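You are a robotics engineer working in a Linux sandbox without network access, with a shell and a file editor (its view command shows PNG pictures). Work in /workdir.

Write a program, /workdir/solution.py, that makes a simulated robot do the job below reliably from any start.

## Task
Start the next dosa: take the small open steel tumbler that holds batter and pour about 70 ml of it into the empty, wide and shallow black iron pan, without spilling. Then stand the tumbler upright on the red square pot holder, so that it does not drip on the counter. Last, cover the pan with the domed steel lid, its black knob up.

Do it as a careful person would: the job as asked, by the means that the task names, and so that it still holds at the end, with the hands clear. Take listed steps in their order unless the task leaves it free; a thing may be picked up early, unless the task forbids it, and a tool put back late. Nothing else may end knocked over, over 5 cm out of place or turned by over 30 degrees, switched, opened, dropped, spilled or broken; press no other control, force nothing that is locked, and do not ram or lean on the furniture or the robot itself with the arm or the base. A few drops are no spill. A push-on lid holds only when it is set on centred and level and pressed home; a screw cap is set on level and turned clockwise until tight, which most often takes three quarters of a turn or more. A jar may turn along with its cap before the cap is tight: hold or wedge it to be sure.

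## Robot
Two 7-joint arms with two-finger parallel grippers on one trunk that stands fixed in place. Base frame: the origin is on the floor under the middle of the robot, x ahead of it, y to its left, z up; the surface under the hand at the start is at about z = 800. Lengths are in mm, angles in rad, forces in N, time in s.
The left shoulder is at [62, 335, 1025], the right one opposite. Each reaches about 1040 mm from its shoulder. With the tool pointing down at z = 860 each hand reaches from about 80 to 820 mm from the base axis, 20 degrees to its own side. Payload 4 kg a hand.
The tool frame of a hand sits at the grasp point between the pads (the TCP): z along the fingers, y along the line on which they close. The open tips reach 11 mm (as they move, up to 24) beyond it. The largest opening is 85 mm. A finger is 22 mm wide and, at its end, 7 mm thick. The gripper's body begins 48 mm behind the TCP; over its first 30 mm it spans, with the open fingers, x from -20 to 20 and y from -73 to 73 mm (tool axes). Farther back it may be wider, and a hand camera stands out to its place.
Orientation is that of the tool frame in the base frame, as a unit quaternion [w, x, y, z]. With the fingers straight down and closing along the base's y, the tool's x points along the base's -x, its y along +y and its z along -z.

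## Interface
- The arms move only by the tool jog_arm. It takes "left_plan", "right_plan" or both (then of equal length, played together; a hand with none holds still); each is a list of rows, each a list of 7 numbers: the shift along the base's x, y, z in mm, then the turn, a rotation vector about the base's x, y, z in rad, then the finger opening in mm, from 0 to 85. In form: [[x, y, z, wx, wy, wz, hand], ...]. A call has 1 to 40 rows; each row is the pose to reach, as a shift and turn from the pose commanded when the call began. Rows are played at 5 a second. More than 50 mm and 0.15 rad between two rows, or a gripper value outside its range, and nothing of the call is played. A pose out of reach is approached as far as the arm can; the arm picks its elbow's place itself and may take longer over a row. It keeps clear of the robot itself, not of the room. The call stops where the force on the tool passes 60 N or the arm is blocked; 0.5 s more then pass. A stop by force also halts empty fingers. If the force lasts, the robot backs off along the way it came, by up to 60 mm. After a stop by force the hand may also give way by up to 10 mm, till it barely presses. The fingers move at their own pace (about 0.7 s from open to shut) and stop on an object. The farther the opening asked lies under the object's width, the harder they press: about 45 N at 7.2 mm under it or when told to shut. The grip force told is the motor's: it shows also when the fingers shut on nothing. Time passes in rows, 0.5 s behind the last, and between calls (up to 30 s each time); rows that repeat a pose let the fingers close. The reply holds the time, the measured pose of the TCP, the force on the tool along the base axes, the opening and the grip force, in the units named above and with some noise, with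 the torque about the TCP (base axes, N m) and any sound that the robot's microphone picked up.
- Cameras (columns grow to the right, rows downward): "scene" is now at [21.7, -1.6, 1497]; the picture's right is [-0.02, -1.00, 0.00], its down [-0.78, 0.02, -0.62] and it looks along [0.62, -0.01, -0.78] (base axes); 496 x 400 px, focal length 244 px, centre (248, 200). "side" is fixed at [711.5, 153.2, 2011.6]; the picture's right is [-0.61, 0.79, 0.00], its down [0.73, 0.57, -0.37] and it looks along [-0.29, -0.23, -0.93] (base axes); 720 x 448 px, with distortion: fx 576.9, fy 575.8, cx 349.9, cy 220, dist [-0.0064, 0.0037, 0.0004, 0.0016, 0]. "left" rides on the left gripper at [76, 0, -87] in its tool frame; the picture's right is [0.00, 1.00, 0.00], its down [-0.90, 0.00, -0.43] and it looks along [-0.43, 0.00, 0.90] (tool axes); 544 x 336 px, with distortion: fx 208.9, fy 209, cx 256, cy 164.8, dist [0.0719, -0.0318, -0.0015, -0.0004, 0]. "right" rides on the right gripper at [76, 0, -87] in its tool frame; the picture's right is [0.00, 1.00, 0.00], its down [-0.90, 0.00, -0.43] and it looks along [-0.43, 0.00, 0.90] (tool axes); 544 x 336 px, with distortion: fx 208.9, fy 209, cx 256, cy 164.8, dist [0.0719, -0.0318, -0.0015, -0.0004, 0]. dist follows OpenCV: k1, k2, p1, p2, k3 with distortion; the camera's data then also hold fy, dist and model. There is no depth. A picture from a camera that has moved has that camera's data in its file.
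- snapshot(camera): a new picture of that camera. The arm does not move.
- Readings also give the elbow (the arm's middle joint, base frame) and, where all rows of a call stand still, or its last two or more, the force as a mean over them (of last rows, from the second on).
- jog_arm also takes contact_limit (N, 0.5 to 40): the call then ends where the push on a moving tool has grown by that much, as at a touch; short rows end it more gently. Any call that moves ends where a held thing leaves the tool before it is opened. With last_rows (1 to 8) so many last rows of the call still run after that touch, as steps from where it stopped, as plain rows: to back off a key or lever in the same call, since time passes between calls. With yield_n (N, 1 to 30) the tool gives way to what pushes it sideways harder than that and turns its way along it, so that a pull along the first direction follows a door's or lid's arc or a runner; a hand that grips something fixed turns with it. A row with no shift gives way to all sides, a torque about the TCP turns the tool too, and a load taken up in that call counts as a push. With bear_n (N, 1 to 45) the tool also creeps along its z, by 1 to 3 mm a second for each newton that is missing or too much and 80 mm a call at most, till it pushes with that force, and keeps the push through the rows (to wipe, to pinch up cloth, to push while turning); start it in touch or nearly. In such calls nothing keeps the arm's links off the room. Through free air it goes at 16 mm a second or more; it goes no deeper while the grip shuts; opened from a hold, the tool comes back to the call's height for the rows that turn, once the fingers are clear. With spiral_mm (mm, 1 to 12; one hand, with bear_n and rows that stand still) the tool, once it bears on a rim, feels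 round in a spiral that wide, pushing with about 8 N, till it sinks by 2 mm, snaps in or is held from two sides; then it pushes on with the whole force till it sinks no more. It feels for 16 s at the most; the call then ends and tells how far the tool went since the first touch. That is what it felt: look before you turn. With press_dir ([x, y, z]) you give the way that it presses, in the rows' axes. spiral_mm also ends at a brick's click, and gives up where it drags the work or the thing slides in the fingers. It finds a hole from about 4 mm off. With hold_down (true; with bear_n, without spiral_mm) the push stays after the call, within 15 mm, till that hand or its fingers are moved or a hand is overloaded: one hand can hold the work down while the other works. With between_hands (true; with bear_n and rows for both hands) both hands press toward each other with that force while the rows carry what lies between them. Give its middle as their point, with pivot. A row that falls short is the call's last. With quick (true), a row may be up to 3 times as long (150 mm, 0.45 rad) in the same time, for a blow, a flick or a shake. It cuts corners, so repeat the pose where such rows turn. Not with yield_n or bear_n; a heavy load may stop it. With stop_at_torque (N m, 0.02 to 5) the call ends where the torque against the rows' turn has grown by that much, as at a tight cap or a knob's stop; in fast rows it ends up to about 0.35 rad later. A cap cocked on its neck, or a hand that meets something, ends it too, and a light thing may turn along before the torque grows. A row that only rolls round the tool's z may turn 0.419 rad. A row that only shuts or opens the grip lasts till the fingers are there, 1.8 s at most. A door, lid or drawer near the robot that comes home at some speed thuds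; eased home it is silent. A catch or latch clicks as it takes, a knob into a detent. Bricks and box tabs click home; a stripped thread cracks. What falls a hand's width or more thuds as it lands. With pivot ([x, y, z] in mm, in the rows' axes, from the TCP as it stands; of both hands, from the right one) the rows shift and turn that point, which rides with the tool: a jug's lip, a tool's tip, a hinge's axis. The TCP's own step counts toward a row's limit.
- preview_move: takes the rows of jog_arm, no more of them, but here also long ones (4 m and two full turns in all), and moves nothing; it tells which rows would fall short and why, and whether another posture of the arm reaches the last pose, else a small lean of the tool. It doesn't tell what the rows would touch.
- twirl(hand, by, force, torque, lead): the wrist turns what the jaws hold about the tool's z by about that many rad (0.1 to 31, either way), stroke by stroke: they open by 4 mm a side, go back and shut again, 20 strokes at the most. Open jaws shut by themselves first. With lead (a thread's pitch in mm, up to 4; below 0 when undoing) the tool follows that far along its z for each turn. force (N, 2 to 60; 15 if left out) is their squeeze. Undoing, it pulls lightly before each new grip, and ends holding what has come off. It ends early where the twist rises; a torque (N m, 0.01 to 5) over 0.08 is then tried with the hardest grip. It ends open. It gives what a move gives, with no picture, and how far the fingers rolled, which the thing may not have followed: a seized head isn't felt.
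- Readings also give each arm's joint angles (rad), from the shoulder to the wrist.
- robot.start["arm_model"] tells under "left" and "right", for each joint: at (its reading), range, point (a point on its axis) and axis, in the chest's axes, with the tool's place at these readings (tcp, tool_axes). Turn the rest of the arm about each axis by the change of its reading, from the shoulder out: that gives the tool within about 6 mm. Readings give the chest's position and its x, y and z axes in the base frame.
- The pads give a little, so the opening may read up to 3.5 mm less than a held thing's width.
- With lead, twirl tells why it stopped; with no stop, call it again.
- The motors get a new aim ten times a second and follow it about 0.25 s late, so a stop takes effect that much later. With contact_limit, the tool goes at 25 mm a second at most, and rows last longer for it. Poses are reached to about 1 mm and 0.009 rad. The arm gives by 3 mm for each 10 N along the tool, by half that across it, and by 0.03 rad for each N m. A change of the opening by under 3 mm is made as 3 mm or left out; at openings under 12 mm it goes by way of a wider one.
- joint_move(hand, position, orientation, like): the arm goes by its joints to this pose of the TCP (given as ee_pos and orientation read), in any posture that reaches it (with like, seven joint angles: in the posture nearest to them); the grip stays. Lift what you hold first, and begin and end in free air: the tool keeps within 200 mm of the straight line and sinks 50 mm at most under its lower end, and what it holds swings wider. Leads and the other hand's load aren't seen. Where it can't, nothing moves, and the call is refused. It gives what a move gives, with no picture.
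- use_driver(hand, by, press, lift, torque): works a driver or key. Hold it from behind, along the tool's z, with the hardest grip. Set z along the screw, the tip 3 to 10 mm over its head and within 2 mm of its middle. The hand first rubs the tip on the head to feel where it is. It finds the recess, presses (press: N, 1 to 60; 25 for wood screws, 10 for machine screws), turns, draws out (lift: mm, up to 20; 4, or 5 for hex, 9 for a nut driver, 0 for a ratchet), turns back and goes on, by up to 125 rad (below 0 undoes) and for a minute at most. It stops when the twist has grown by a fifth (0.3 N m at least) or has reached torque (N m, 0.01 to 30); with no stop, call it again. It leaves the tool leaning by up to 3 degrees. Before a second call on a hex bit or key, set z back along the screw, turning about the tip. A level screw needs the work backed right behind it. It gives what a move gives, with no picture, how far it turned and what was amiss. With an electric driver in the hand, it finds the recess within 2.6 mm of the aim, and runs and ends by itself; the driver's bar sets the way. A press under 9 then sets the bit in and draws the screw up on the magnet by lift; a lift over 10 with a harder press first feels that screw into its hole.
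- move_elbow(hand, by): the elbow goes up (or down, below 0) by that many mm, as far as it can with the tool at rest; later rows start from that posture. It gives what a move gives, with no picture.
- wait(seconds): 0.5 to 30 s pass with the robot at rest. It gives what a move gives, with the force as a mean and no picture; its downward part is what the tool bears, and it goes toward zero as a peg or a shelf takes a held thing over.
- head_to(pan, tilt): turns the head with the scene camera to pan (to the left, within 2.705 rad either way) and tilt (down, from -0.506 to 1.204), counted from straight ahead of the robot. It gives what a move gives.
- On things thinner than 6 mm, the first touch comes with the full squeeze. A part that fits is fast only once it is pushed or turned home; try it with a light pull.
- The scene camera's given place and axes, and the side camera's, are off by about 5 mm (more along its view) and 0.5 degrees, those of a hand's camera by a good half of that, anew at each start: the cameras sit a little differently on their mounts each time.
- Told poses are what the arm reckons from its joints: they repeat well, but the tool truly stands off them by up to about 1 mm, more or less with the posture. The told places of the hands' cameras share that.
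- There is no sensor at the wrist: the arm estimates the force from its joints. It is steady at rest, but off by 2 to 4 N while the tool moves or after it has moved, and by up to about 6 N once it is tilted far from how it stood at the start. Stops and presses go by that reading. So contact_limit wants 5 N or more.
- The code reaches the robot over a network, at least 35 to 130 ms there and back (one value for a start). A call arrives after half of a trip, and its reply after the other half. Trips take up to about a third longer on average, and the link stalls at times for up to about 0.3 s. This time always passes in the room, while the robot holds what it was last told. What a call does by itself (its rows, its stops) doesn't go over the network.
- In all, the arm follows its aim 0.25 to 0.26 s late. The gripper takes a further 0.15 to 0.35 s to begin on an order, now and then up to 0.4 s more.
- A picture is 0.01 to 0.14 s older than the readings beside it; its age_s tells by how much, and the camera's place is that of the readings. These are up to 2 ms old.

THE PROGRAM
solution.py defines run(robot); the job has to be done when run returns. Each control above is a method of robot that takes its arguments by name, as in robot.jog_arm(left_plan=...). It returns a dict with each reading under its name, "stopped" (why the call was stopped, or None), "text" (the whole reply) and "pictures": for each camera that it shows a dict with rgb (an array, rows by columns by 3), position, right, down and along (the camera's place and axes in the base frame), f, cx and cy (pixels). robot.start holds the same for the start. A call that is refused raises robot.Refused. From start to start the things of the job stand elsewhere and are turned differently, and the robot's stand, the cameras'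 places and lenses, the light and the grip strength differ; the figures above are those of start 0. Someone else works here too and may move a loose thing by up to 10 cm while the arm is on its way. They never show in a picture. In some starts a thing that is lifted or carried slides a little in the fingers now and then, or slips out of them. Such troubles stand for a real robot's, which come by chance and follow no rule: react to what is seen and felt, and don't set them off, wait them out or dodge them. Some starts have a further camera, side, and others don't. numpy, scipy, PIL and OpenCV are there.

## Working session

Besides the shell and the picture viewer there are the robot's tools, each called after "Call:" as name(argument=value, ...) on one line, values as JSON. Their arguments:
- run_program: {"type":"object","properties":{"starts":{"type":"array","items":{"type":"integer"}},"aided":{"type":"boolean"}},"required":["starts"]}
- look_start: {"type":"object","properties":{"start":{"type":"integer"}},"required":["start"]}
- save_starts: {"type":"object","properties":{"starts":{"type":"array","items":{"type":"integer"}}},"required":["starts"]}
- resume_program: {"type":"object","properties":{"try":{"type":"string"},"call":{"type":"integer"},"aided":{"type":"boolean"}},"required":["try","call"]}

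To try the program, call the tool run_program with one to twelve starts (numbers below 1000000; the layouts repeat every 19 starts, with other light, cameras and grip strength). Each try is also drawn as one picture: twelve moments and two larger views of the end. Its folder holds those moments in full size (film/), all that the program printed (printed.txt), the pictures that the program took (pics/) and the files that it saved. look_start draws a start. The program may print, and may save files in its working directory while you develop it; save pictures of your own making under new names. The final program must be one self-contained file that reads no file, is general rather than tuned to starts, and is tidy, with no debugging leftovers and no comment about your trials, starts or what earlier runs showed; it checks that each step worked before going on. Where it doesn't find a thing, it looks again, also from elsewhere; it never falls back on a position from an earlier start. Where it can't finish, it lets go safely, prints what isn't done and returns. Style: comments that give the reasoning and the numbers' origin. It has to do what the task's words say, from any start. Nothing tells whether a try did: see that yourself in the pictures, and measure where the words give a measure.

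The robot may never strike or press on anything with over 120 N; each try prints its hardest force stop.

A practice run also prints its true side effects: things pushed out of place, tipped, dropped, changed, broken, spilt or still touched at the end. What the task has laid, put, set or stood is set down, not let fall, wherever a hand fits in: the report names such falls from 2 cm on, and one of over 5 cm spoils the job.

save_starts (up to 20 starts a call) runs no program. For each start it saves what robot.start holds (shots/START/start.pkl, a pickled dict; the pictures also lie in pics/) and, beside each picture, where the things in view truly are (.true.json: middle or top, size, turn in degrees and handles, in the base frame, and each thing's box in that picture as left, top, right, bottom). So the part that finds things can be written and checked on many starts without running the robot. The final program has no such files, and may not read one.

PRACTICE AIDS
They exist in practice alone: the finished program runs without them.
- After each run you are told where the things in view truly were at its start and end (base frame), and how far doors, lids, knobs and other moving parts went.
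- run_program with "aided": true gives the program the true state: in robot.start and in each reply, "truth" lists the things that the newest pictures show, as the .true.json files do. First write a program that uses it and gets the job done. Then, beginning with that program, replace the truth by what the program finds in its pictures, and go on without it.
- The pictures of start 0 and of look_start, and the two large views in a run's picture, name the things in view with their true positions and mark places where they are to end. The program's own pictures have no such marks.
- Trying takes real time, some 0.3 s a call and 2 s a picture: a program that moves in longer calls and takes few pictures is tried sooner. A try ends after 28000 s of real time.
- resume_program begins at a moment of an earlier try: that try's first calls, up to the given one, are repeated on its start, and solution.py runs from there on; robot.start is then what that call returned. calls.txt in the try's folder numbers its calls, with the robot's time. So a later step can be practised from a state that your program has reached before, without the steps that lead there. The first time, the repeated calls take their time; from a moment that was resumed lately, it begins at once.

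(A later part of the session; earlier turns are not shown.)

Call:
resume_program(try="015_start14", call=94, aided=true)

```text
start 14: the program ran to its end; ended at 289 s after 73 calls; force stops 0; side effects: none; picture: runs/016_start14/film.png
truly, at the start (base frame, mm): steel tumbler middle [255.0, 182.0, 848.0], turned -107.0 degrees; iron dosa pan middle [779.0, -79.0, 954.0], turned -101.0 degrees; pot holder middle [449.0, 251.0, 806.0], turned -96.0 degrees; steel pan lid middle [319.0, -98.0, 832.0], turned -84.0 degrees; right burner knob middle [588.0, -75.0, 881.0], turned to 0.0 degrees (shut 0.0, open 170.0); dinner plate middle [650.0, 128.0, 922.0], turned -90.0 degrees; ragi dosa middle [651.0, 131.0, 916.0], its own corners [[620.0, 221.0, 917.0], [557.0, 120.0, 911.0], [661.0, 37.0, 914.0], [745.0, 132.0, 916.0]], 100% lying open; oil spoon middle [565.0, -300.0, 807.0], turned 82.0 degrees
truly, at the end (base frame, mm): steel tumbler middle [439.0, 255.0, 858.0], turned -136.0 degrees; iron dosa pan middle [779.0, -79.0, 954.0], turned -101.0 degrees; pot holder middle [449.0, 251.0, 806.0], turned -96.0 degrees; steel pan lid middle [320.0, -99.0, 832.0], turned -84.0 degrees; right burner knob middle [588.0, -75.0, 881.0], turned to 0.0 degrees (shut 0.0, open 170.0); oil spoon middle [565.0, -300.0, 807.0], turned 82.0 degrees; tongs middle [515.0, -375.0, 815.0], turned -87.0 degrees; dinner plate middle [650.0, 128.0, 922.0], turned -90.0 degrees; ragi dosa middle [651.0, 131.0, 916.0], its own corners [[620.0, 221.0, 917.0], [557.0, 120.0, 911.0], [661.0, 37.0, 914.0], [745.0, 132.0, 916.0]], 100% lying open; steel oil bowl middle [688.0, -266.0, 831.0], turned -90.0 degrees; wooden spatula middle [686.0, -294.0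, 869.0], turned -178.0 degrees; left pot cupboard door middle [239.0, -27.0, 458.0], turned to 0.0 degrees (shut 0.0, open 108.0)
truly, parts that move: right burner knob turns from 0 (shut) to 170 (open) degrees: 0 at the start, 0 to 0 on the way, 0 at the end; left burner knob turns from 0 (shut) to 170 (open) degrees: 0 at the start, 0 to 0 on the way, 0 at the end; left pot cupboard door turns from 0 (shut) to 108 (open) degrees: 0 at the start, 0 to 0 on the way, 0 at the end
short 8 touch z 854.9 True
855.0
short 12 touch z 854.6 True
854.7
short 8 [(np.float64(871.1), 33.6), (np.float64(874.0), 32.9), (np.float64(877.2), 31.5), (np.float64(879.8), 30.1)] [1. 0. 0.]
short 11 [(np.float64(871.2), 33.6), (np.float64(873.5), 33.9), (np.float64(877.2), 32.5), (np.float64(880.1), 30.8)] [ 0. -1.  0.]
short 14 [(np.float64(871.5), 33.9), (np.float64(873.9), 33.9), (np.float64(877.0), 32.9), (np.float64(879.4), 31.5)] [0. 0. 0.]
short 17 [(np.float64(871.7), 33.2), (np.float64(874.2), 32.9), (np.float64(877.0), 31.5), (np.float64(880.2), 30.1)] [0. 0. 0.]
```

```bash
cd /workdir && cat build.sh && wc -l src/*.py && cat src/a_head.py src/b_vision.py
```

```text
#!/bin/bash
cd /workdir
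cat src/[a-e]_*.py > solution.py
case $1 in
 truth) cat src/z_dev.py >> solution.py; echo "USE_TRUTH = True" >> solution.py;;
 dev) cat src/z_dev.py >> solution.py; echo "USE_TRUTH = False" >> solution.py;;
esac
python3 -c "import runpy; runpy.run_path('solution.py')" && wc -l solution.py
   76 src/a_head.py
  239 src/b_vision.py
   77 src/c_batter.py
  214 src/d_motion.py
  348 src/e_job.py
   88 src/z_dev.py
 1042 total
"""Start the next dosa: pour 70 ml of batter, stand the tumbler on the pot holder, cover the pan.

The right hand takes the tumbler and the left hand the lid. Each works across the body, because
a hand that is tilted far enough to reach the pan has no room close to its own shoulder.
Tumbler, lid and pan are found as circles of known size, and the amount poured is read from
the fall of the batter's level, which the hand camera sees inside the held tumbler.
Lengths are in mm, angles in rad and volumes in ml, all in the base frame.
"""
from dataclasses import dataclass
from itertools import chain
from typing import Callable

import cv2
import numpy as np
from scipy.ndimage import gaussian_filter1d, map_coordinates, maximum_filter
from scipy.optimize import least_squares
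from scipy.spatial.transform import Rotation

UP = np.array([0.0, 0.0, 1.0])
rad = np.radians

# The things' sizes, measured on pictures from several sides.
COUNTER_Z = 800.0
TUMBLER_HEIGHT = 95.5
TUMBLER_RIM = 37.6          # outer radius of the flared lip
HOLDER_SIDE = 140.0
HOLDER_TOP = COUNTER_Z + 11.0     # a little pressed in by the tumbler
LID_RIM = 116.0
LID_RIM_HEIGHT = 2.0
KNOB_RADIUS = 16.0
KNOB_HEIGHT = 59.0          # from the lid's rim to the widest part of its knob
PAN_RIM = 124.5
PAN_RIM_Z = 965.0           # on the burner
DOSA_RADIUS = 103.3         # poured batter covers the pan's flat floor
DOSA_Z = 950.0
LID_SEAT_Z = 961.0          # the lid's rim sits a little inside the pan's

# Where to search, as (x from, x to, y from, y to): the counter in reach, and the stove behind it.
WORKTOP = (120.0, 640.0, -560.0, 660.0)
STOVE = (620.0, 980.0, -340.0, 560.0)


class Failed(Exception):
    """A step can't be finished."""


def turn(rotvec):
    return Rotation.from_rotvec(rotvec).as_matrix()


def turn_between(a, b):
    """The rotation vector that takes orientation a to orientation b."""
    return Rotation.from_matrix(b @ a.T).as_rotvec()


def unit(v):
    return v / np.linalg.norm(v, axis=-1, keepdims=True)


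def compass(angle):
    return np.array([np.cos(angle), np.sin(angle), 0.0])


def flat(v):
    return v * np.array([1.0, 1.0, 0.0])


def circle(centre, radius, axis=UP, count=120):
    a = np.linspace(0, 2 * np.pi, count, endpoint=False)[:, None]
    u = unit(np.cross([0.0, 1.0, 0.0], axis))
    return centre + radius * (np.cos(a) * u + np.sin(a) * np.cross(unit(axis), u))


def around(point, reach):
    return (point[0] - reach, point[0] + reach, point[1] - reach, point[1] + reach)


# ---------------------------------------------------------------------------------- seeing

BLACK = 12.0        # added to brightness before dividing by it, so that grain in the blacks is no edge


class Picture:
    """A picture with its camera model."""

    def __init__(self, data):
        self.rgb = np.asarray(data["rgb"], np.float32)
        self.position = np.array(data["position"], float)
        self.axes = np.array([data["right"], data["down"], data["along"]], float)
        self.matrix = np.array([[data["f"], 0, data["cx"]], [0, data.get("fy", data["f"]), data["cy"]], [0, 0, 1.0]])
        self.dist = np.array(data.get("dist", np.zeros(5)), float)

    def project(self, points):
        c = (points - self.position) @ self.axes.T
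        depth = np.maximum(c[..., 2], 1.0)
        x, y = c[..., 0] / depth, c[..., 1] / depth
        r2 = np.minimum(x * x + y * y, 3.0)     # the lens polynomial folds back outside the picture
        k1, k2, p1, p2, k3 = self.dist
        gain = 1 + r2 * (k1 + r2 * (k2 + r2 * k3))
        xd = x * gain + 2 * p1 * x * y + p2 * (r2 + 2 * x * x)
        yd = y * gain + 2 * p2 * x * y + p1 * (r2 + 2 * y * y)
        return np.stack([xd, yd], -1) * self.matrix[[0, 1], [0, 1]] + self.matrix[:2, 2]

    def shows(self, pixels, margin=2):
        height, width = self.rgb.shape[:2]
        return np.all((pixels >= margin) & (pixels <= np.array([width, height]) - 1 - margin), -1)

    def slide_to(self, points, z):
        """Moves points along their lines of sight to the height z."""
        ray = points - self.position
        return self.position + ray * ((z - self.position[2]) / ray[..., 2:])

    def sample(self, pixels):
        where = [pixels[..., 1], pixels[..., 0]]
        return np.stack([map_coordinates(self.rgb[..., c], where, order=1, mode="nearest") for c in range(3)], -1)

    def colours(self, points):
        """The colours at those of the points that are in view."""
        pixels = self.project(points)
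        return self.sample(pixels[self.shows(pixels)])

    def brightness(self, points):
        colours = self.colours(points)
        return np.median(colours.mean(-1)) if len(colours) else np.nan

    def sharpness(self, blur, cap):
        """A function that tells how strong an edge shows at points; the cap keeps glints from outweighing all else."""
        grey = cv2.GaussianBlur(np.log(self.rgb.mean(-1) + BLACK), (0, 0), blur)
        slope = np.minimum(np.hypot(*np.gradient(grey)), cap)
        return lambda points: map_coordinates(slope, np.moveaxis(self.project(points), -1, 0)[::-1], order=1)

    def from_above(self, box, z, step):
        """Redraws the plane at height z as seen from above: the image, its points and which are in view."""
        x, y = np.meshgrid(np.arange(box[0], box[1], step), np.arange(box[2], box[3], step), indexing="ij")
        points = np.stack([x, y, np.full_like(x, z)], -1)
        pixels = self.project(points)
        top = cv2.remap(self.rgb, pixels.astype(np.float32), None, cv2.INTER_LINEAR, borderMode=cv2.BORDER_REPLICATE)
        return top, points, self.shows(pixels)

    def across(self, outline, reach):
        """Colours across a closed outline, inside first: (colours, offsets in px, pixels, outward normals)."""
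        pixels = self.project(outline)
        tangent = unit(np.roll(pixels, -1, 0) - np.roll(pixels, 1, 0))
        normal = tangent[:, ::-1] * [1, -1]
        normal *= np.sign(np.sum(normal * (pixels - pixels.mean(0))))
        offsets = np.arange(-reach, reach + 0.01, 0.25)
        strip = self.sample(pixels[:, None] + normal[:, None] * offsets[:, None])
        return gaussian_filter1d(strip, 0.8, axis=0, mode="wrap"), offsets, pixels, normal


def ring_candidates(picture, box, z, radius, count=6):
    """The likeliest centres of a level ring in the box, each with the share of it that shows as an edge."""
    step = max(1.5, radius / 45)
    pad = radius + 4 * step
    top, points, seen = picture.from_above(np.add(box, [-pad, pad, -pad, pad]), z, step)
    middle = np.array([np.mean(box[:2]), np.mean(box[2:]), z])
    pixel = np.linalg.norm(middle - picture.position) / picture.matrix[0, 0] / step
    # On a log scale an edge is as strong in dim light as in bright.
    top = cv2.GaussianBlur(np.log(top + BLACK), (0, 0), max(1.0, 0.5 * pixel))
    gx, gy = np.gradient(top, axis=(0, 1))
    # Doubling an edge's angle makes light-on-dark and dark-on-light alike. The strength is capped,
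    # so that a whole faint ring beats a part of a bright one.
    edge = np.sum((gx + 1j * gy) ** 2, -1) * max(pixel, 1.0) ** 2
    edge = seen * edge / (np.abs(edge) + 0.004)
    size = int(radius / step) + 3
    kx, ky = np.mgrid[-size:size + 1, -size:size + 1]
    band = np.exp(-0.5 * (np.hypot(kx, ky) - radius / step) ** 2)
    kernel = band / band.sum() * np.exp(2j * np.arctan2(ky, kx))
    score = sum(cv2.filter2D(part(edge).astype(np.float32), -1, part(kernel).astype(np.float32))
                for part in (np.real, np.imag))
    inside = (np.abs(points[..., 0] - middle[0]) <= (box[1] - box[0]) / 2) \
        & (np.abs(points[..., 1] - middle[1]) <= (box[3] - box[2]) / 2)
    peak = inside & (score == maximum_filter(score, int(radius / step / 2))) & (score > 0.05)
    order = np.argsort(-score[peak])[:count]
    return list(zip(points[peak][order], score[peak][order]))


def edge_points(picture, outline, reach):
    """The strongest edge across each point of an outline: (pixels, normals, strength relative to the brightness)."""
    strip, offsets, pixels, normal = picture.across(outline, reach + 1)
    slope = 4 * np.sqrt(np.mean(gaussian_filter1d(strip, 2, axis=1, order=1) ** 2, -1))
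    best = 4 + np.argmax((slope * np.exp(-0.5 * (offsets / reach) ** 2))[:, 4:-4], 1)
    before, peak, after = (slope[np.arange(len(best)), best + k] for k in (-1, 0, 1))
    fine = np.clip(0.5 * (before - after) / np.minimum(before - 2 * peak + after, -1e-6), -1, 1)
    strength = peak / (strip.mean((1, 2)) + BLACK) * picture.shows(pixels, reach)
    return pixels + normal * (offsets[best] + 0.25 * fine)[:, None], normal, strength


def fit_ring(picture, centre, radius, axis=UP, lean_doubt=1e-4, with_knob=False):
    """Refines a ring of known size: its centre, its axis and the share of it that fits an edge.

    The edges decide. Where they leave it open, the height is held to 3 mm and the axis to lean_doubt.
    The lid's knob may join in; its rounded edge is less sure than a rim, so it gets few points.
    """
    sideways = circle(0, 1, axis, 4)[:2] * lean_doubt

    def outlines(p):
        middle, lean = centre + p[:3], unit(axis + p[3:] @ sideways)
        knob = [circle(middle + KNOB_HEIGHT * lean, KNOB_RADIUS, lean, 16)] if with_knob else []
        return [circle(middle, radius, lean)] + knob

    def misses(p):
        return np.sum((picture.project(np.vstack(outlines(p))) - edges) * normal, 1)

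    p = np.zeros(5)
    for reach in (4.0, 2.5, 1.5):
        edges, normal, strength = map(np.concatenate, zip(*(edge_points(picture, line, reach) for line in outlines(p))))
        weight = np.clip(strength / 0.04, 0, 1)
        p = least_squares(lambda p: np.append(weight * misses(p), [0.1, 0.3, 0.3] * p[2:]), p,
                          loss="cauchy", f_scale=0.35).x
    return centre + p[:3], unit(axis + p[3:] @ sideways), np.mean((np.abs(misses(p)) < 0.7) & (strength > 0.02))


def find_ring(picture, box, z, radius, least, looks_right):
    """The centre of the best-fitting ring in the box that looks right, or None."""
    # A camera may sit 5 mm off its told place. From close by that changes a ring's size too much for one search.
    heights = (z, z - 5, z + 5) if picture.position[2] - z < 6 * radius else (z,)
    fits = [fit_ring(picture, centre, radius) for height in heights
            for centre, score in ring_candidates(picture, box, height, radius) if score > 0.6 * least]
    # A ring of another size fits too, but at a wrong distance. A true one is off by less than 4.5 % of that.
    fits = [(share, centre) for centre, _, share in fits if share > least
            and abs(centre[2] - z) < max(12, 0.045 * np.linalg.norm(centre - picture.position)) and looks_right(centre)]
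    return max(fits, key=lambda fit: fit[0])[1] if fits else None


def find_tumbler(picture, box, stand=COUNTER_Z):
    """The centre of the tumbler's rim: a ring with bare, light steel inside."""
    def looks_right(centre):
        inside = picture.colours(circle(centre, 0.8 * TUMBLER_RIM))
        red, _, blue = np.median(inside, 0)
        return np.percentile(inside.mean(-1), 25) > 40 and 0.7 < red / max(blue, 1) < 1.9
    return find_ring(picture, box, stand + TUMBLER_HEIGHT, TUMBLER_RIM, 0.6, looks_right)


def find_lid(picture, box, stand=COUNTER_Z):
    """The centre of the lid's rim: a ring that is bright from its skirt up, with a dark knob over its middle."""
    def looks_right(centre):
        knob = picture.brightness(circle(centre + KNOB_HEIGHT * UP, 0.4 * KNOB_RADIUS))
        return all(knob < 0.6 * picture.brightness(circle(centre + height * UP, share * LID_RIM))
                   for share, height in ((0.965, 0), (0.6, 25)))
    return find_ring(picture, box, stand + LID_RIM_HEIGHT, LID_RIM, 0.4, looks_right)


def find_pan(picture, box):
    """The centre of the pan's rim: by the pale disc of batter in it, if there is one, else by the rim itself."""
    def wall(centre):
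        return picture.brightness(circle(centre - 5 * UP, PAN_RIM - 7))

    rise = (PAN_RIM_Z - DOSA_Z) * UP
    dosa = find_ring(picture, box, DOSA_Z, DOSA_RADIUS, 0.5,
                     lambda centre: wall(centre + rise) < 0.4 * picture.brightness(circle(centre, 0.8 * DOSA_RADIUS)))
    if dosa is not None:
        return dosa + rise
    # The pan's wall is black all round, unlike that of the plate beside it.
    return find_ring(picture, box, PAN_RIM_Z, PAN_RIM, 0.3, lambda centre: wall(centre) < 0.55 * picture.rgb.mean())


def find_holder(picture, box):
    """The middle of the pot holder's top: a red patch of its size, even if something stands before or on it."""
    step = 3.0
    top, points, seen = picture.from_above(np.add(box, [-110, 110, -110, 110]), HOLDER_TOP - 3, step)
    red = seen & (top[..., 0] > 60) & (top[..., 0] > 1.8 * top[..., 1]) & (top[..., 0] > 1.8 * top[..., 2])
    # An opening of 27 mm takes out the holder's loop and the red tongs.
    red = cv2.morphologyEx(red.astype(np.uint8), cv2.MORPH_OPEN, cv2.getStructuringElement(cv2.MORPH_ELLIPSE, (9, 9)))
    count, labels = cv2.connectedComponents(red)
    found = []
    for label in range(1, count):
        patch = points[labels == label][:, :2].astype(np.float32)
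        middle, sides, _ = cv2.minAreaRect(patch)
        if len(patch) * step ** 2 > 0.5 * HOLDER_SIDE ** 2 and np.all(np.abs(np.subtract(sides, HOLDER_SIDE)) < 22):
            found.append((len(patch), np.array([*middle, HOLDER_TOP])))
    return max(found, key=lambda patch: patch[0])[1] if found else None


def refit_held(picture, radius, last, guesses, with_knob=False):
    """The best fit from the guesses, each as (rim, axis), unless the last known pose fits nearly as well."""
    stayed, *slid = (fit_ring(picture, rim, radius, axis, 0.03, with_knob) for rim, axis in [last, *guesses])
    best = max(slid, key=lambda fit: fit[2])
    return best if best[2] > stayed[2] + 0.07 else stayed


def find_held_tumbler(picture, rim, axis, grasp_point, pads):
    """Refits the held tumbler that was last at rim and axis, as (rim, axis, share that fits).

    Between two pads it can only pivot about their line and slide in their plane; being tapered, up as well as down.
    """
    up, ahead = np.mgrid[-30:36:1.5, -12:12:1.5].reshape(2, -1, 1)
    slides = up * axis + ahead * unit(np.cross(pads, axis))
    sharpness = picture.sharpness(1.0, 0.06)
    guesses = []
    for angle in rad(np.arange(-24, 25, 3)):
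        swing = turn(pads * angle)
        rims = grasp_point + swing @ (rim - grasp_point) + slides
        scores = sharpness(rims[:, None] + circle(0, TUMBLER_RIM, swing @ axis, 60)).mean(1)
        guesses.append((scores.max(), rims[scores.argmax()], swing @ axis))
    guesses.sort(key=lambda guess: -guess[0])
    rim, lean, share = refit_held(picture, TUMBLER_RIM, (rim, axis), [guess[1:] for guess in guesses[:3]])
    return rim, unit(lean - pads * (pads @ (lean - axis))), share


def find_held_lid(picture, rim, axis, _, pads):
    """The same for the lid. Its knob slides only a little, but may roll any way, so the knob is found first."""
    forward = unit(np.cross(pads, axis))
    up, ahead = np.mgrid[-12:4:1.0, -4:5:1.0].reshape(2, -1, 1)
    knobs = rim + KNOB_HEIGHT * axis + up * np.cross(forward, pads) + ahead * forward
    scores = picture.sharpness(1.0, 0.2)(knobs[:, None] + circle(0, KNOB_RADIUS, axis, 60)).mean(1)
    pivot, roll = rad(np.mgrid[-24:25:1.5, -24:25:1.5]).reshape(2, -1, 1)
    swings = turn(pivot * pads + roll * forward)
    rims = circle(-KNOB_HEIGHT * axis, LID_RIM, axis, 60) @ swings.transpose(0, 2, 1)
    sharpness = picture.sharpness(1.0, 0.06)
    guesses = []
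    for knob in knobs[np.argsort(-scores)[:3]]:
        lean = swings[sharpness(knob + rims).mean(1).argmax()] @ axis
        guesses.append((knob - KNOB_HEIGHT * lean, lean))
    return refit_held(picture, LID_RIM, (rim, axis), guesses, with_knob=True)
```

```bash
cd /workdir && cat src/d_motion.py
```

```text
# ---------------------------------------------------------------------------------- moving

ROW_TIME = 0.2
MOST_ROWS = 40
OPEN, SHUT = 85.0, 0.0
SHOULDER = np.array([62.0, 335.0, 0.0])     # the left one, from the chest
TOOL_LENGTH = 309.0         # from the wrist to the grasp point, by the arm model
WRIST_ROOM = 315.0          # the elbow folds no further than 243 from shoulder to wrist; this leaves a margin
CARRY_Z = 1005.0            # a load's underside clears the pan, the tallest thing on the way, by 40 mm
CLEAR_Z = 1110.0            # an empty hand clears everything, the lid on the pan included
LOWEST_WRIST = 975.0        # the wrist, some 65 mm in radius, passes 45 mm over the knob of the lid on the counter
TOUCH = 6.0                 # N; over the 4 N by which the force reading wanders


class Blocked(Failed):
    """An arm didn't get to where it was sent."""


def tilted(heading, pitch):
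    """The tool's orientation with the fingers along heading, pitch below level, and the camera on top."""
    along = compass(heading) * np.cos(pitch) - UP * np.sin(pitch)
    top = compass(heading) * np.sin(pitch) + UP * np.cos(pitch)
    return np.column_stack([top, np.cross(along, top), along])


def eased(rows):
    """Fractions of a way for so many rows, starting and ending gently. The peak speed is pi / 2 of the mean."""
    return (1 - np.cos(np.pi * np.arange(1, rows + 1) / rows)) / 2


class Hand:
    """One arm, moved to poses in the base frame."""

    def __init__(self, robot, name):
        self.robot, self.name = robot, name
        self.side = 1 if name == "left" else -1
        self.shoulder = np.array(robot.start["chest position"]) + SHOULDER * [1, self.side, 1]
        self.opening = OPEN
        self.load = None        # the Thing in the fingers
        self.rim = None         # the centre of its rim and its axis, in the tool frame
        self.axis = None
        self.place = "start"    # or "park" or "work"
        self.note(robot.start)

    def note(self, reply):
        w, x, y, z = reply[self.name + "_orientation"]
        self.orientation = Rotation.from_quat([x, y, z, w]).as_matrix()
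        self.position = np.array(reply[self.name + "_ee_pos"], float)
        self.gap, self.time, self.stopped = reply[self.name + "_finger_gap"], reply["time_s"], reply.get("stopped")
        if self.load and self.gap < self.load.width - 15:
            name, self.load = self.load.name, None
            raise Failed(f"the {name} slipped out of the fingers")

    def check_at(self, position, orientation):
        if self.stopped or np.linalg.norm(position - self.position) > 8 \
                or np.linalg.norm(turn_between(self.orientation, orientation)) > 0.05:
            raise Blocked(f"the {self.name} arm was stopped on its way")

    def look(self):
        return Picture(self.robot.snapshot(camera=self.name)["pictures"][self.name])

    def wait(self, seconds):
        self.note(self.robot.wait(seconds=seconds))

    def play(self, poses, **options):
        """Plays up to 40 poses as rows."""
        rows = [[*map(float, position - self.position), *map(float, turn_between(self.orientation, orientation)),
                 self.opening] for position, orientation in poses]
        self.note(self.robot.jog_arm(**{self.name + "_plan": rows}, **options))

    def follow(self, poses):
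        self.play(poses)
        self.check_at(*poses[-1])

    def move(self, position, orientation=None, speed=180.0, spin=0.4):
        """Goes in a straight line, at no more than speed (mm/s) and spin (rad/s)."""
        start, facing = self.position, self.orientation
        shift = position - start
        twist = np.zeros(3) if orientation is None else turn_between(facing, orientation)
        rows = np.pi / 2 * max(np.linalg.norm(shift) / speed, np.linalg.norm(twist) / spin) / ROW_TIME
        calls = int(rows // MOST_ROWS) + 1
        way = eased(max(2, int(np.ceil(rows / calls))))
        for call in range(calls):
            self.follow([(start + shift * f, turn(twist * f) @ facing) for f in (call + way) / calls])

    def grip(self, opening):
        """Opens or shuts the fingers in place; a row that does only this lasts until they are there."""
        self.opening = opening
        self.play([(self.position, self.orientation)] * 2)

    def lower(self, depth):
        """Sinks by up to depth until the load touches down, and tells whether it did.

        Short rows keep the overrun behind the touch to a few newtons.
        """
        goal = self.position[2] - depth
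        steps = np.linspace(0, depth, int(np.clip(depth / 1.5, 2, MOST_ROWS)) + 1)[1:]
        self.play([(self.position - step * UP, self.orientation) for step in steps], contact_limit=TOUCH)
        if self.stopped:
            return True
        # The arm gives so much that a touch may show only as a lag behind its aim. Rows count from
        # that aim, so the lag is taken back, or the hand would sink by it on letting go.
        lag = self.position[2] - goal
        self.play([(self.position + lag * UP, self.orientation)] * 2)
        return lag > 2.5

    def release(self):
        """Lets the load go and backs out the way the hand came in. The fingers spread fully only once they are clear."""
        way, self.load = self.load.way_in, None
        self.grip(min(OPEN, self.gap + 20))
        grasp_point, heading = self.position, self.heading()
        for short, above in way[-2::-1]:
            self.move(grasp_point - short * compass(heading) + above * UP, speed=80)
            self.opening = OPEN

    def swing(self, position, orientation):
        """Takes the empty hand to a pose by its joints, with the elbow up and the wrist's rolls in mid range.

        From that posture the arm can carry and pour without running into a joint's end.
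        """
        wrist = position - TOOL_LENGTH * orientation[:, 2] - self.shoulder
        bearing = np.arctan2(wrist[1], wrist[0])
        like = [float(-self.side * bearing), 0.4, 0.0, 2.0, 0.5, -0.7, 0.0]
        x, y, z, w = Rotation.from_matrix(orientation).as_quat().tolist()
        self.note(self.robot.joint_move(hand=self.name, position=position.tolist(), orientation=[w, x, y, z], like=like))
        self.check_at(position, orientation)

    def go_to(self, place):
        """Parks the empty hand out to its own side, clear of the other arm and the head's view, or brings it to work.

        Between the two it passes ahead of its shoulder, high over everything on the counter.
        """
        if place == self.place:
            return
        self.rise()
        if "work" in (place, self.place):
            bearing = -self.side * rad(12)
            self.swing(self.shoulder + 450 * compass(bearing) + 190 * UP, tilted(3 * bearing, rad(35)))
        if place == "park":
            bearing = self.side * rad(45)
            self.swing(self.shoulder + 400 * compass(bearing) + 290 * UP, tilted(bearing, rad(50)))
        self.place = place

    def rise(self):
        """Straight up to where nothing is in the way: an empty hand open, a load upright."""
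        if self.load:
            rim = self.load_rim()
            self.carry(flat(rim) + max(rim[2], CARRY_Z + self.load.rim_height) * UP, self.heading(), speed=100)
            return
        if self.opening != OPEN:
            self.grip(OPEN)
        if self.position[2] < CLEAR_Z - 10:
            self.move(flat(self.position) + CLEAR_Z * UP)

    def heading_for(self, target, pitch, back=0.0):
        """Points the fingers away from the shoulder, turned inward as far as the wrist needs for room,
        at the target and up to back short of it."""
        reach = flat(target - self.shoulder)
        lengths = TOOL_LENGTH * np.cos(pitch) + np.linspace(0, back, 5)
        for inward in rad(np.arange(0, 120, 2)):
            heading = np.arctan2(reach[1], reach[0]) - self.side * inward
            if np.linalg.norm(reach - lengths[:, None] * compass(heading), axis=1).min() > WRIST_ROOM:
                break
        return heading

    def pose_for(self, rim, heading, tip=np.eye(3)):
        """The tool's pose that puts the load's rim at rim, the load upright and then turned by tip.

        If the load has slid so that this would bring the wrist too low, it is left to lean a little instead.
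        """
        nominal = tilted(heading, self.load.pitch)
        orientation = tip @ turn(np.cross(nominal @ self.axis, UP)) @ nominal
        wrist = rim - orientation @ (self.rim + [0, 0, TOOL_LENGTH])
        lean = max(0.0, LOWEST_WRIST - wrist[2]) / TOOL_LENGTH
        orientation = turn(np.cross(UP, compass(heading)) * lean) @ orientation
        return rim - orientation @ self.rim, orientation

    def carry(self, rim, heading, speed=150.0):
        self.move(*self.pose_for(rim, heading), speed=speed)

    def look_at(self, spot):
        """A picture of spot from above and short of it, so that it shows beyond the fingers and their load."""
        self.go_to("work")
        if self.load:
            stand = flat(spot) - 305 * compass(self.heading_for(spot, self.load.pitch))
            self.carry(stand + (CARRY_Z + self.load.rim_height + 30) * UP, self.heading_for(stand, self.load.pitch))
        else:
            heading = self.heading_for(spot, rad(40), back=150)
            self.swing(flat(spot) - 150 * compass(heading) + 1150 * UP, tilted(heading, rad(40)))
        return self.look()

    def check_load(self):
        """Measures how the load sits in the fingers now, as it may have slid. Gives the picture."""
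        picture = self.look()
        rim, axis, share = self.load.find_held(picture, self.load_rim(), self.load_axis(),
                                               self.position, self.orientation[:, 1])
        if share < self.load.in_view:
            raise Failed(f"the {self.load.name} doesn't sit right in the fingers")
        self.rim = self.orientation.T @ (rim - self.position)
        if np.linalg.norm(axis - self.load_axis()) > rad(1.5):      # less is the fit's own scatter
            self.axis = self.orientation.T @ axis
        return picture

    def load_rim(self):
        return self.position + self.orientation @ self.rim

    def load_axis(self):
        return self.orientation @ self.axis

    def heading(self):
        along = np.cross(UP, self.orientation[:, 1])
        return np.arctan2(along[1], along[0])
```

```bash
cd /workdir && cat src/e_job.py
```

```text
# ---------------------------------------------------------------------------------- the job

AMOUNT = 70.0
FIRST_POUR = 60.0           # a degree of tilt is 4 ml, so this can't overshoot; the rest is topped up
CLOSE_ENOUGH = 3.0          # about what the level can be read to
LIP_BEARING = rad(60)       # from the fingers' heading to the point of the lip that pours: clear of the left finger
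HEAD_VIEWS = ((0, 0.9), (0.4, 0.8), (-0.4, 0.8), (0, 0.6))
TRIES = 6


@dataclass
class Thing:
    """What a hand needs to know to take a round thing from the side."""
    name: str
    find: Callable
    find_held: Callable
    rim_height: float
    grip: tuple             # the grasp point, as (short of the axis, above the rim)
    pitch: float
    width: float            # the fingers' opening on it
    in_view: float          # the least share of its rim that shows while it is held
    way_in: list            # where to stop and look on the way to it, as (short of it, above it)

    def grasp_point(self, rim, heading, stand_off):
        short, above = np.add(self.grip, stand_off)
        return rim - short * compass(heading) + above * UP


# Gripped 26 under the rim with the fingers 25 degrees down, the rim clears the palm by 7 mm, the hand camera
# sees the batter, and the wrist passes over the lid. The last stretch runs along the fingers, under the lip.
TUMBLER = Thing("tumbler", find_tumbler, find_held_tumbler, TUMBLER_HEIGHT, grip=(4, -26), pitch=rad(25), width=65,
                in_view=0.6, way_in=[(120, 130), (60, 58), (60, 28), (0, 0)])
# The pan is out of reach for a hand that points down. At 30 degrees the finger tips end 4 mm over the dome,
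# and the pads reach well under the knob's head.
LID = Thing("lid", find_lid, find_held_lid, LID_RIM_HEIGHT, grip=(8, KNOB_HEIGHT + 3), pitch=rad(30), width=33,
            in_view=0.35, way_in=[(110, 140), (48, 48), (0, 0)])


class Spout:
    """Tips the held tumbler about its lip, over the middle of the pan."""

    def __init__(self, hand, pan):
        self.hand, self.pan = hand, flat(pan)
        self.heading = hand.heading_for(pan, TUMBLER.pitch)
        self.outward = compass(self.heading + LIP_BEARING)
        self.tilt = 0.0

    def approach(self):
        position, orientation = self.pose(0.0)
        self.hand.move(position + 25 * UP, orientation, speed=150)
        self.hand.move(position, orientation, speed=80)

    def pose(self, tilt):
        """The lip stays as low as it can, so that nothing splashes, while the foot keeps 14 mm over the pan's rim."""
        tip = turn(np.cross(UP, self.outward) * tilt)
        foot = (tip @ (-10 * self.outward - TUMBLER_HEIGHT * UP))[2]
        lip = self.pan - 8 * self.outward + (PAN_RIM_Z + 14 + max(-foot, 30)) * UP
        return self.hand.pose_for(lip - tip @ self.outward * TUMBLER_RIM, self.heading, tip)

    def tip(self, tilt, rate):
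        start, self.tilt = self.tilt, tilt
        rows = min(MOST_ROWS, int(np.pi / 2 * abs(tilt - start) / rate / ROW_TIME) + 2)
        self.hand.follow([self.pose(start + (tilt - start) * f) for f in eased(rows)])

    def steady(self):
        """Makes up for any slide in the fingers, which would change the tilt. Gives the picture taken for it."""
        picture = self.hand.check_load()
        seen = picture, self.hand.load_rim(), self.hand.load_axis()
        self.hand.move(*self.pose(self.tilt))
        return seen

    def pour(self, brink, tilt):
        """Goes briskly to just short of the brink, slowly on to tilt, and holds that until the batter stops running."""
        try:
            self.tip(brink - rad(6), rad(25))
            self.steady()
            self.tip(tilt - rad(2), rad(4))
            self.tilt = tilt
            until = self.hand.time + 7
            while self.hand.time < until:
                self.steady()
        finally:
            if self.hand.load:
                self.tip(0.0, rad(25))


class Job:
    def __init__(self, robot):
        self.robot = robot
        self.left, self.right = Hand(robot, "left"), Hand(robot, "right")
        self.at_first = None        # the batter in the tumbler before any was poured
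        self.expected = None        # and what should be in it now
        self.taken_from = None      # the load's rim and the hand's heading where it was taken
        self.sight_error = 0.0      # how much too high the hand camera saw the load while it still stood there
        self.pan = None
        self.lid_aim = np.zeros(3)  # makes up for what the lid missed the pan's middle by

    # ------------------------------------------------------------------ finding

    def head_view(self):
        return Picture(self.robot.snapshot(camera="scene")["pictures"]["scene"])

    def head_views(self):
        for pan, tilt in HEAD_VIEWS:
            self.robot.head_to(pan=pan, tilt=tilt)
            yield self.head_view()

    @staticmethod
    def hand_views(hand, box):
        for y in np.linspace(box[2], box[3], 5)[1:4]:
            yield hand.look_at(np.array([np.mean(box[:2]), y, COUNTER_Z]))

    @staticmethod
    def search(name, find, *views):
        """Looks from one place after another until find gives an answer."""
        for picture in chain(*views):
            found = find(picture)
            if found is not None:
                return found
        raise Failed(f"the {name} is nowhere to be seen")

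    def search_worktop(self, hand, name, find):
        return self.search(name, find, self.head_views(), self.hand_views(hand, WORKTOP))

    def locate_pan(self, hand):
        """The head sees the black pan poorly, so only what the hand camera confirms from straight before it counts."""
        def confirm(guess):
            return None if guess is None else find_pan(hand.look_at(guess), around(guess, 130))

        self.pan = confirm(self.pan)
        if self.pan is None:
            self.pan = self.search("pan", lambda picture: confirm(find_pan(picture, STOVE)),
                                   self.hand_views(hand, STOVE), self.head_views())
        return self.pan

    def locate(self, hand, thing, places):
        """Clears the head's view and finds a thing that stands in one of places: its rim and what it stands on."""
        def find(picture):
            for box, stand in places:
                rim = thing.find(picture, box, stand)
                if rim is not None:
                    return rim, stand

        self.left.go_to("park")
        self.right.go_to("park")
        return self.search_worktop(hand, thing.name, find)

    # ------------------------------------------------------------------ taking and setting down

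    def close_in(self, hand, thing, rim, stand):
        """Goes to the grasp point and looks at each stop, beginning anew whenever the thing has been moved."""
        hand.go_to("work")
        stop = 0
        for _ in range(TRIES * len(thing.way_in)):
            rim = flat(rim) + (stand + thing.rim_height) * UP
            if stop == 0:
                hand.rise()
                heading = hand.heading_for(rim, thing.pitch, back=thing.way_in[0][0])
                hand.swing(thing.grasp_point(rim, heading, thing.way_in[0]), tilted(heading, thing.pitch))
            else:
                hand.move(thing.grasp_point(rim, heading, thing.way_in[stop]), tilted(heading, thing.pitch), speed=60)
            seen = thing.find(hand.look(), around(rim, 130), stand)
            if seen is None:
                raise Failed(f"the {thing.name} is out of the hand's sight")
            # The head's aim is good to 25 mm. Closer in, the open fingers have 5 mm to spare.
            stop = stop + 1 if np.linalg.norm(flat(seen - rim)) < (5 if stop else 25) else 0
            rim = flat(seen) + rim[2] * UP
            if stop == len(thing.way_in):
                return rim, heading
        raise Failed(f"the {thing.name} doesn't stay in its place")

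    def grasp(self, hand, thing, rim, stand):
        """Shuts the fingers on a thing, and gives a picture of it between them."""
        self.taken_from = rim, _ = self.close_in(hand, thing, rim, stand)
        hand.grip(SHUT)
        picture = hand.look()
        seen = thing.find(picture, around(rim, 30), stand)
        if seen is None or abs(hand.gap - thing.width) > 6:
            raise Failed(f"the fingers missed the {thing.name}")
        hand.load = thing
        hand.rim, hand.axis = hand.orientation.T @ (seen - hand.position), hand.orientation.T @ UP
        self.sight_error = seen[2] - rim[2]
        return picture

    def set_down(self, hand, rim, heading):
        """From a little above, lowers the load until it rests with its rim at rim, and lets it go."""
        rim = rim + self.sight_error * UP
        hand.check_load()
        height = 25.0
        # A stop above the place comes from a slide on the way down or a quirk of the force reading. A true one recurs.
        for allowance in (5, 5, 9, 13):
            hand.carry(rim + (height + 5) * UP, heading, speed=60)
            touched = hand.lower(height + 5 + 8)
            hand.check_load()
            height = hand.load_rim()[2] - rim[2]
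            if touched and height < allowance:
                return hand.release()
            if height < -5:
                raise Failed(f"nothing bears the {hand.load.name} where it should stand")
        raise Failed(f"something is in the way under the {hand.load.name}")

    # ------------------------------------------------------------------ the steps

    def take_tumbler(self):
        hand = self.right
        if not hand.load:
            rim, stand = self.locate(hand, TUMBLER, [(WORKTOP, COUNTER_Z)])
            # The head can't see heights to the holder's thickness, but it can see whether the tumbler is within it.
            holder = find_holder(self.head_view(), around(rim, 100))
            if holder is not None and np.linalg.norm(flat(rim - holder)) < HOLDER_SIDE / 2:
                stand = HOLDER_TOP
            picture = self.grasp(hand, TUMBLER, rim, stand)
            if self.at_first is None:
                self.expected = volume_at(level_on_far_wall(picture, hand.load_rim(), UP))
            hand.rise()
        hand.check_load()

    def batter_left(self, spout):
        """The middle one of three estimates, any one of which may be misled."""
        self.right.wait(3)          # for the batter to settle
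        picture, rim, axis = spout.steady()
        # With its rim 50 mm over the grasp point, the tumbler is held under its middle and its near wall hides the batter.
        if (rim - self.right.position) @ axis > 50:
            self.persist(self.stand_tumbler)
            raise Failed("the tumbler had ridden up in the fingers and needs a new grip")
        readings = [volume_at(read(picture, rim, axis)) for read in (level_on_far_wall, level_by_outline)]
        return np.median([self.expected, *readings])

    def pour(self):
        self.take_tumbler()
        spout = Spout(self.right, self.locate_pan(self.right))
        spout.approach()
        left = self.batter_left(spout)
        self.at_first = self.at_first or left
        extra = 0.0                 # how much more tilt this batter takes than the model says
        for _ in range(TRIES):
            poured = self.at_first - left
            if poured > AMOUNT - CLOSE_ENOUGH:
                print(f"Poured about {poured:.0f} ml.")
                return
            self.expected = max(0.0, self.at_first - (FIRST_POUR if poured < FIRST_POUR - 10 else AMOUNT))
            spout.pour(tilt_that_leaves(left), tilt_that_leaves(self.expected) + extra)
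            left = self.batter_left(spout)
            extra += np.clip(tilt_that_leaves(self.expected) - tilt_that_leaves(left), -rad(2), rad(2))
        raise Failed(f"only {self.at_first - left:.0f} ml came out")

    def stand_tumbler(self):
        hand = self.right
        self.take_tumbler()
        holder = self.search_worktop(hand, "pot holder", lambda picture: find_holder(picture, WORKTOP))
        heading = hand.heading_for(holder, TUMBLER.pitch, back=TUMBLER.way_in[0][0])
        for foot in (CARRY_Z, HOLDER_TOP + 45):
            hand.carry(flat(holder) + (foot + TUMBLER_HEIGHT) * UP, heading)
            seen = find_holder(self.head_view(), WORKTOP)
            if seen is not None and np.linalg.norm(seen - holder) > 20:
                raise Failed("the pot holder has been moved")
        self.set_down(hand, holder + TUMBLER_HEIGHT * UP, heading)
        if not self.tumbler_stands(hand.look(), holder):
            raise Failed("the tumbler doesn't stand well on the pot holder")

    @staticmethod
    def tumbler_stands(picture, holder):
        """Within 40 mm of the holder's middle, the whole foot is on it. Only an upright tumbler is found at all."""
        rim = find_tumbler(picture, around(holder, 60), HOLDER_TOP)
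        seen = find_holder(picture, around(holder, 100))
        return rim is not None and np.linalg.norm(flat(rim - (holder if seen is None else seen))) < 40

    def cover_pan(self):
        hand = self.left
        if not hand.load:
            places = [(WORKTOP, COUNTER_Z), (around(self.pan, 100), LID_SEAT_Z)]
            self.grasp(hand, LID, *self.locate(hand, LID, places))
            hand.rise()
        hand.check_load()
        pan = flat(self.locate_pan(hand))
        hand.check_load()
        heading = hand.heading_for(pan, LID.pitch)
        hand.carry(pan + self.lid_aim + (CARRY_Z + 20) * UP, heading)
        self.set_down(hand, pan + self.lid_aim + (LID_SEAT_Z + LID_RIM_HEIGHT) * UP, heading)
        picture = hand.look()
        lid = find_lid(picture, around(pan, 60), LID_SEAT_Z)
        if lid is None:
            raise Failed("the lid isn't to be seen on the pan")
        # Both rims in one picture share the camera's error. Off centre, the lid dips into the pan by 0.8 degrees a mm.
        rim, _, share = fit_ring(picture, lid + (PAN_RIM_Z - LID_SEAT_Z - LID_RIM_HEIGHT) * UP, PAN_RIM)
        miss = flat(lid - (rim if share > 0.5 else pan))
        if np.linalg.norm(miss) > 8:
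            self.lid_aim -= miss
            raise Failed("the lid lies askew on the pan")

    def tumbler_still_stands(self):
        self.left.go_to("park")
        self.right.go_to("park")
        holders = ((picture, find_holder(picture, WORKTOP)) for picture in self.head_views())
        return any(holder is not None and self.tumbler_stands(picture, holder) for picture, holder in holders)

    def clear_hands(self):
        """Parks both arms. The tumbler was left alone for a while, so it is looked at once more."""
        if self.right.load or not self.tumbler_still_stands():
            self.stand_tumbler()
            self.right.go_to("park")

    # ------------------------------------------------------------------ mishaps

    def persist(self, step):
        """Each step begins from whatever is in the hands and to be seen, so it can simply be done again."""
        blocks = 0
        for tries_left in reversed(range(TRIES)):
            try:
                self.left.rise()
                self.right.rise()
                return step()
            except (Failed, self.robot.Refused) as why:
                blocks += isinstance(why, Blocked)
                if not tries_left or blocks > 1:        # what stops an arm twice won't give way
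                    raise
                print(f"Trying again, since {why}.")

    def let_go(self):
        """Puts what is still held back where it was taken, by touch alone, and gets the hands clear."""
        for hand in (self.left, self.right):
            try:
                hand.rise()
                if hand.load:
                    rim, heading = self.taken_from
                    for height in (hand.load_rim()[2], rim[2] + 30):
                        hand.carry(flat(rim) + height * UP, heading)
                    hand.lower(45)
                    hand.release()
                hand.go_to("park")
            except (Failed, self.robot.Refused) as why:
                print(f"The {hand.name} hand stays where it is, since {why}.")


def run(robot):
    job = Job(robot)
    steps = [(job.pour, "pouring 70 ml into the pan"), (job.stand_tumbler, "standing the tumbler on the pot holder"),
             (job.cover_pan, "covering the pan"), (job.clear_hands, "the last check")]
    for done, (step, _) in enumerate(steps):
        try:
            job.persist(step)
        except (Failed, robot.Refused) as why:
            print(f"Stopped, since {why}. Not done: {'; '.join(name for _, name in steps[done:])}.")
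            job.let_go()
            return
    print("Done: the batter is poured, the tumbler stands on the pot holder and the pan is covered.")
```

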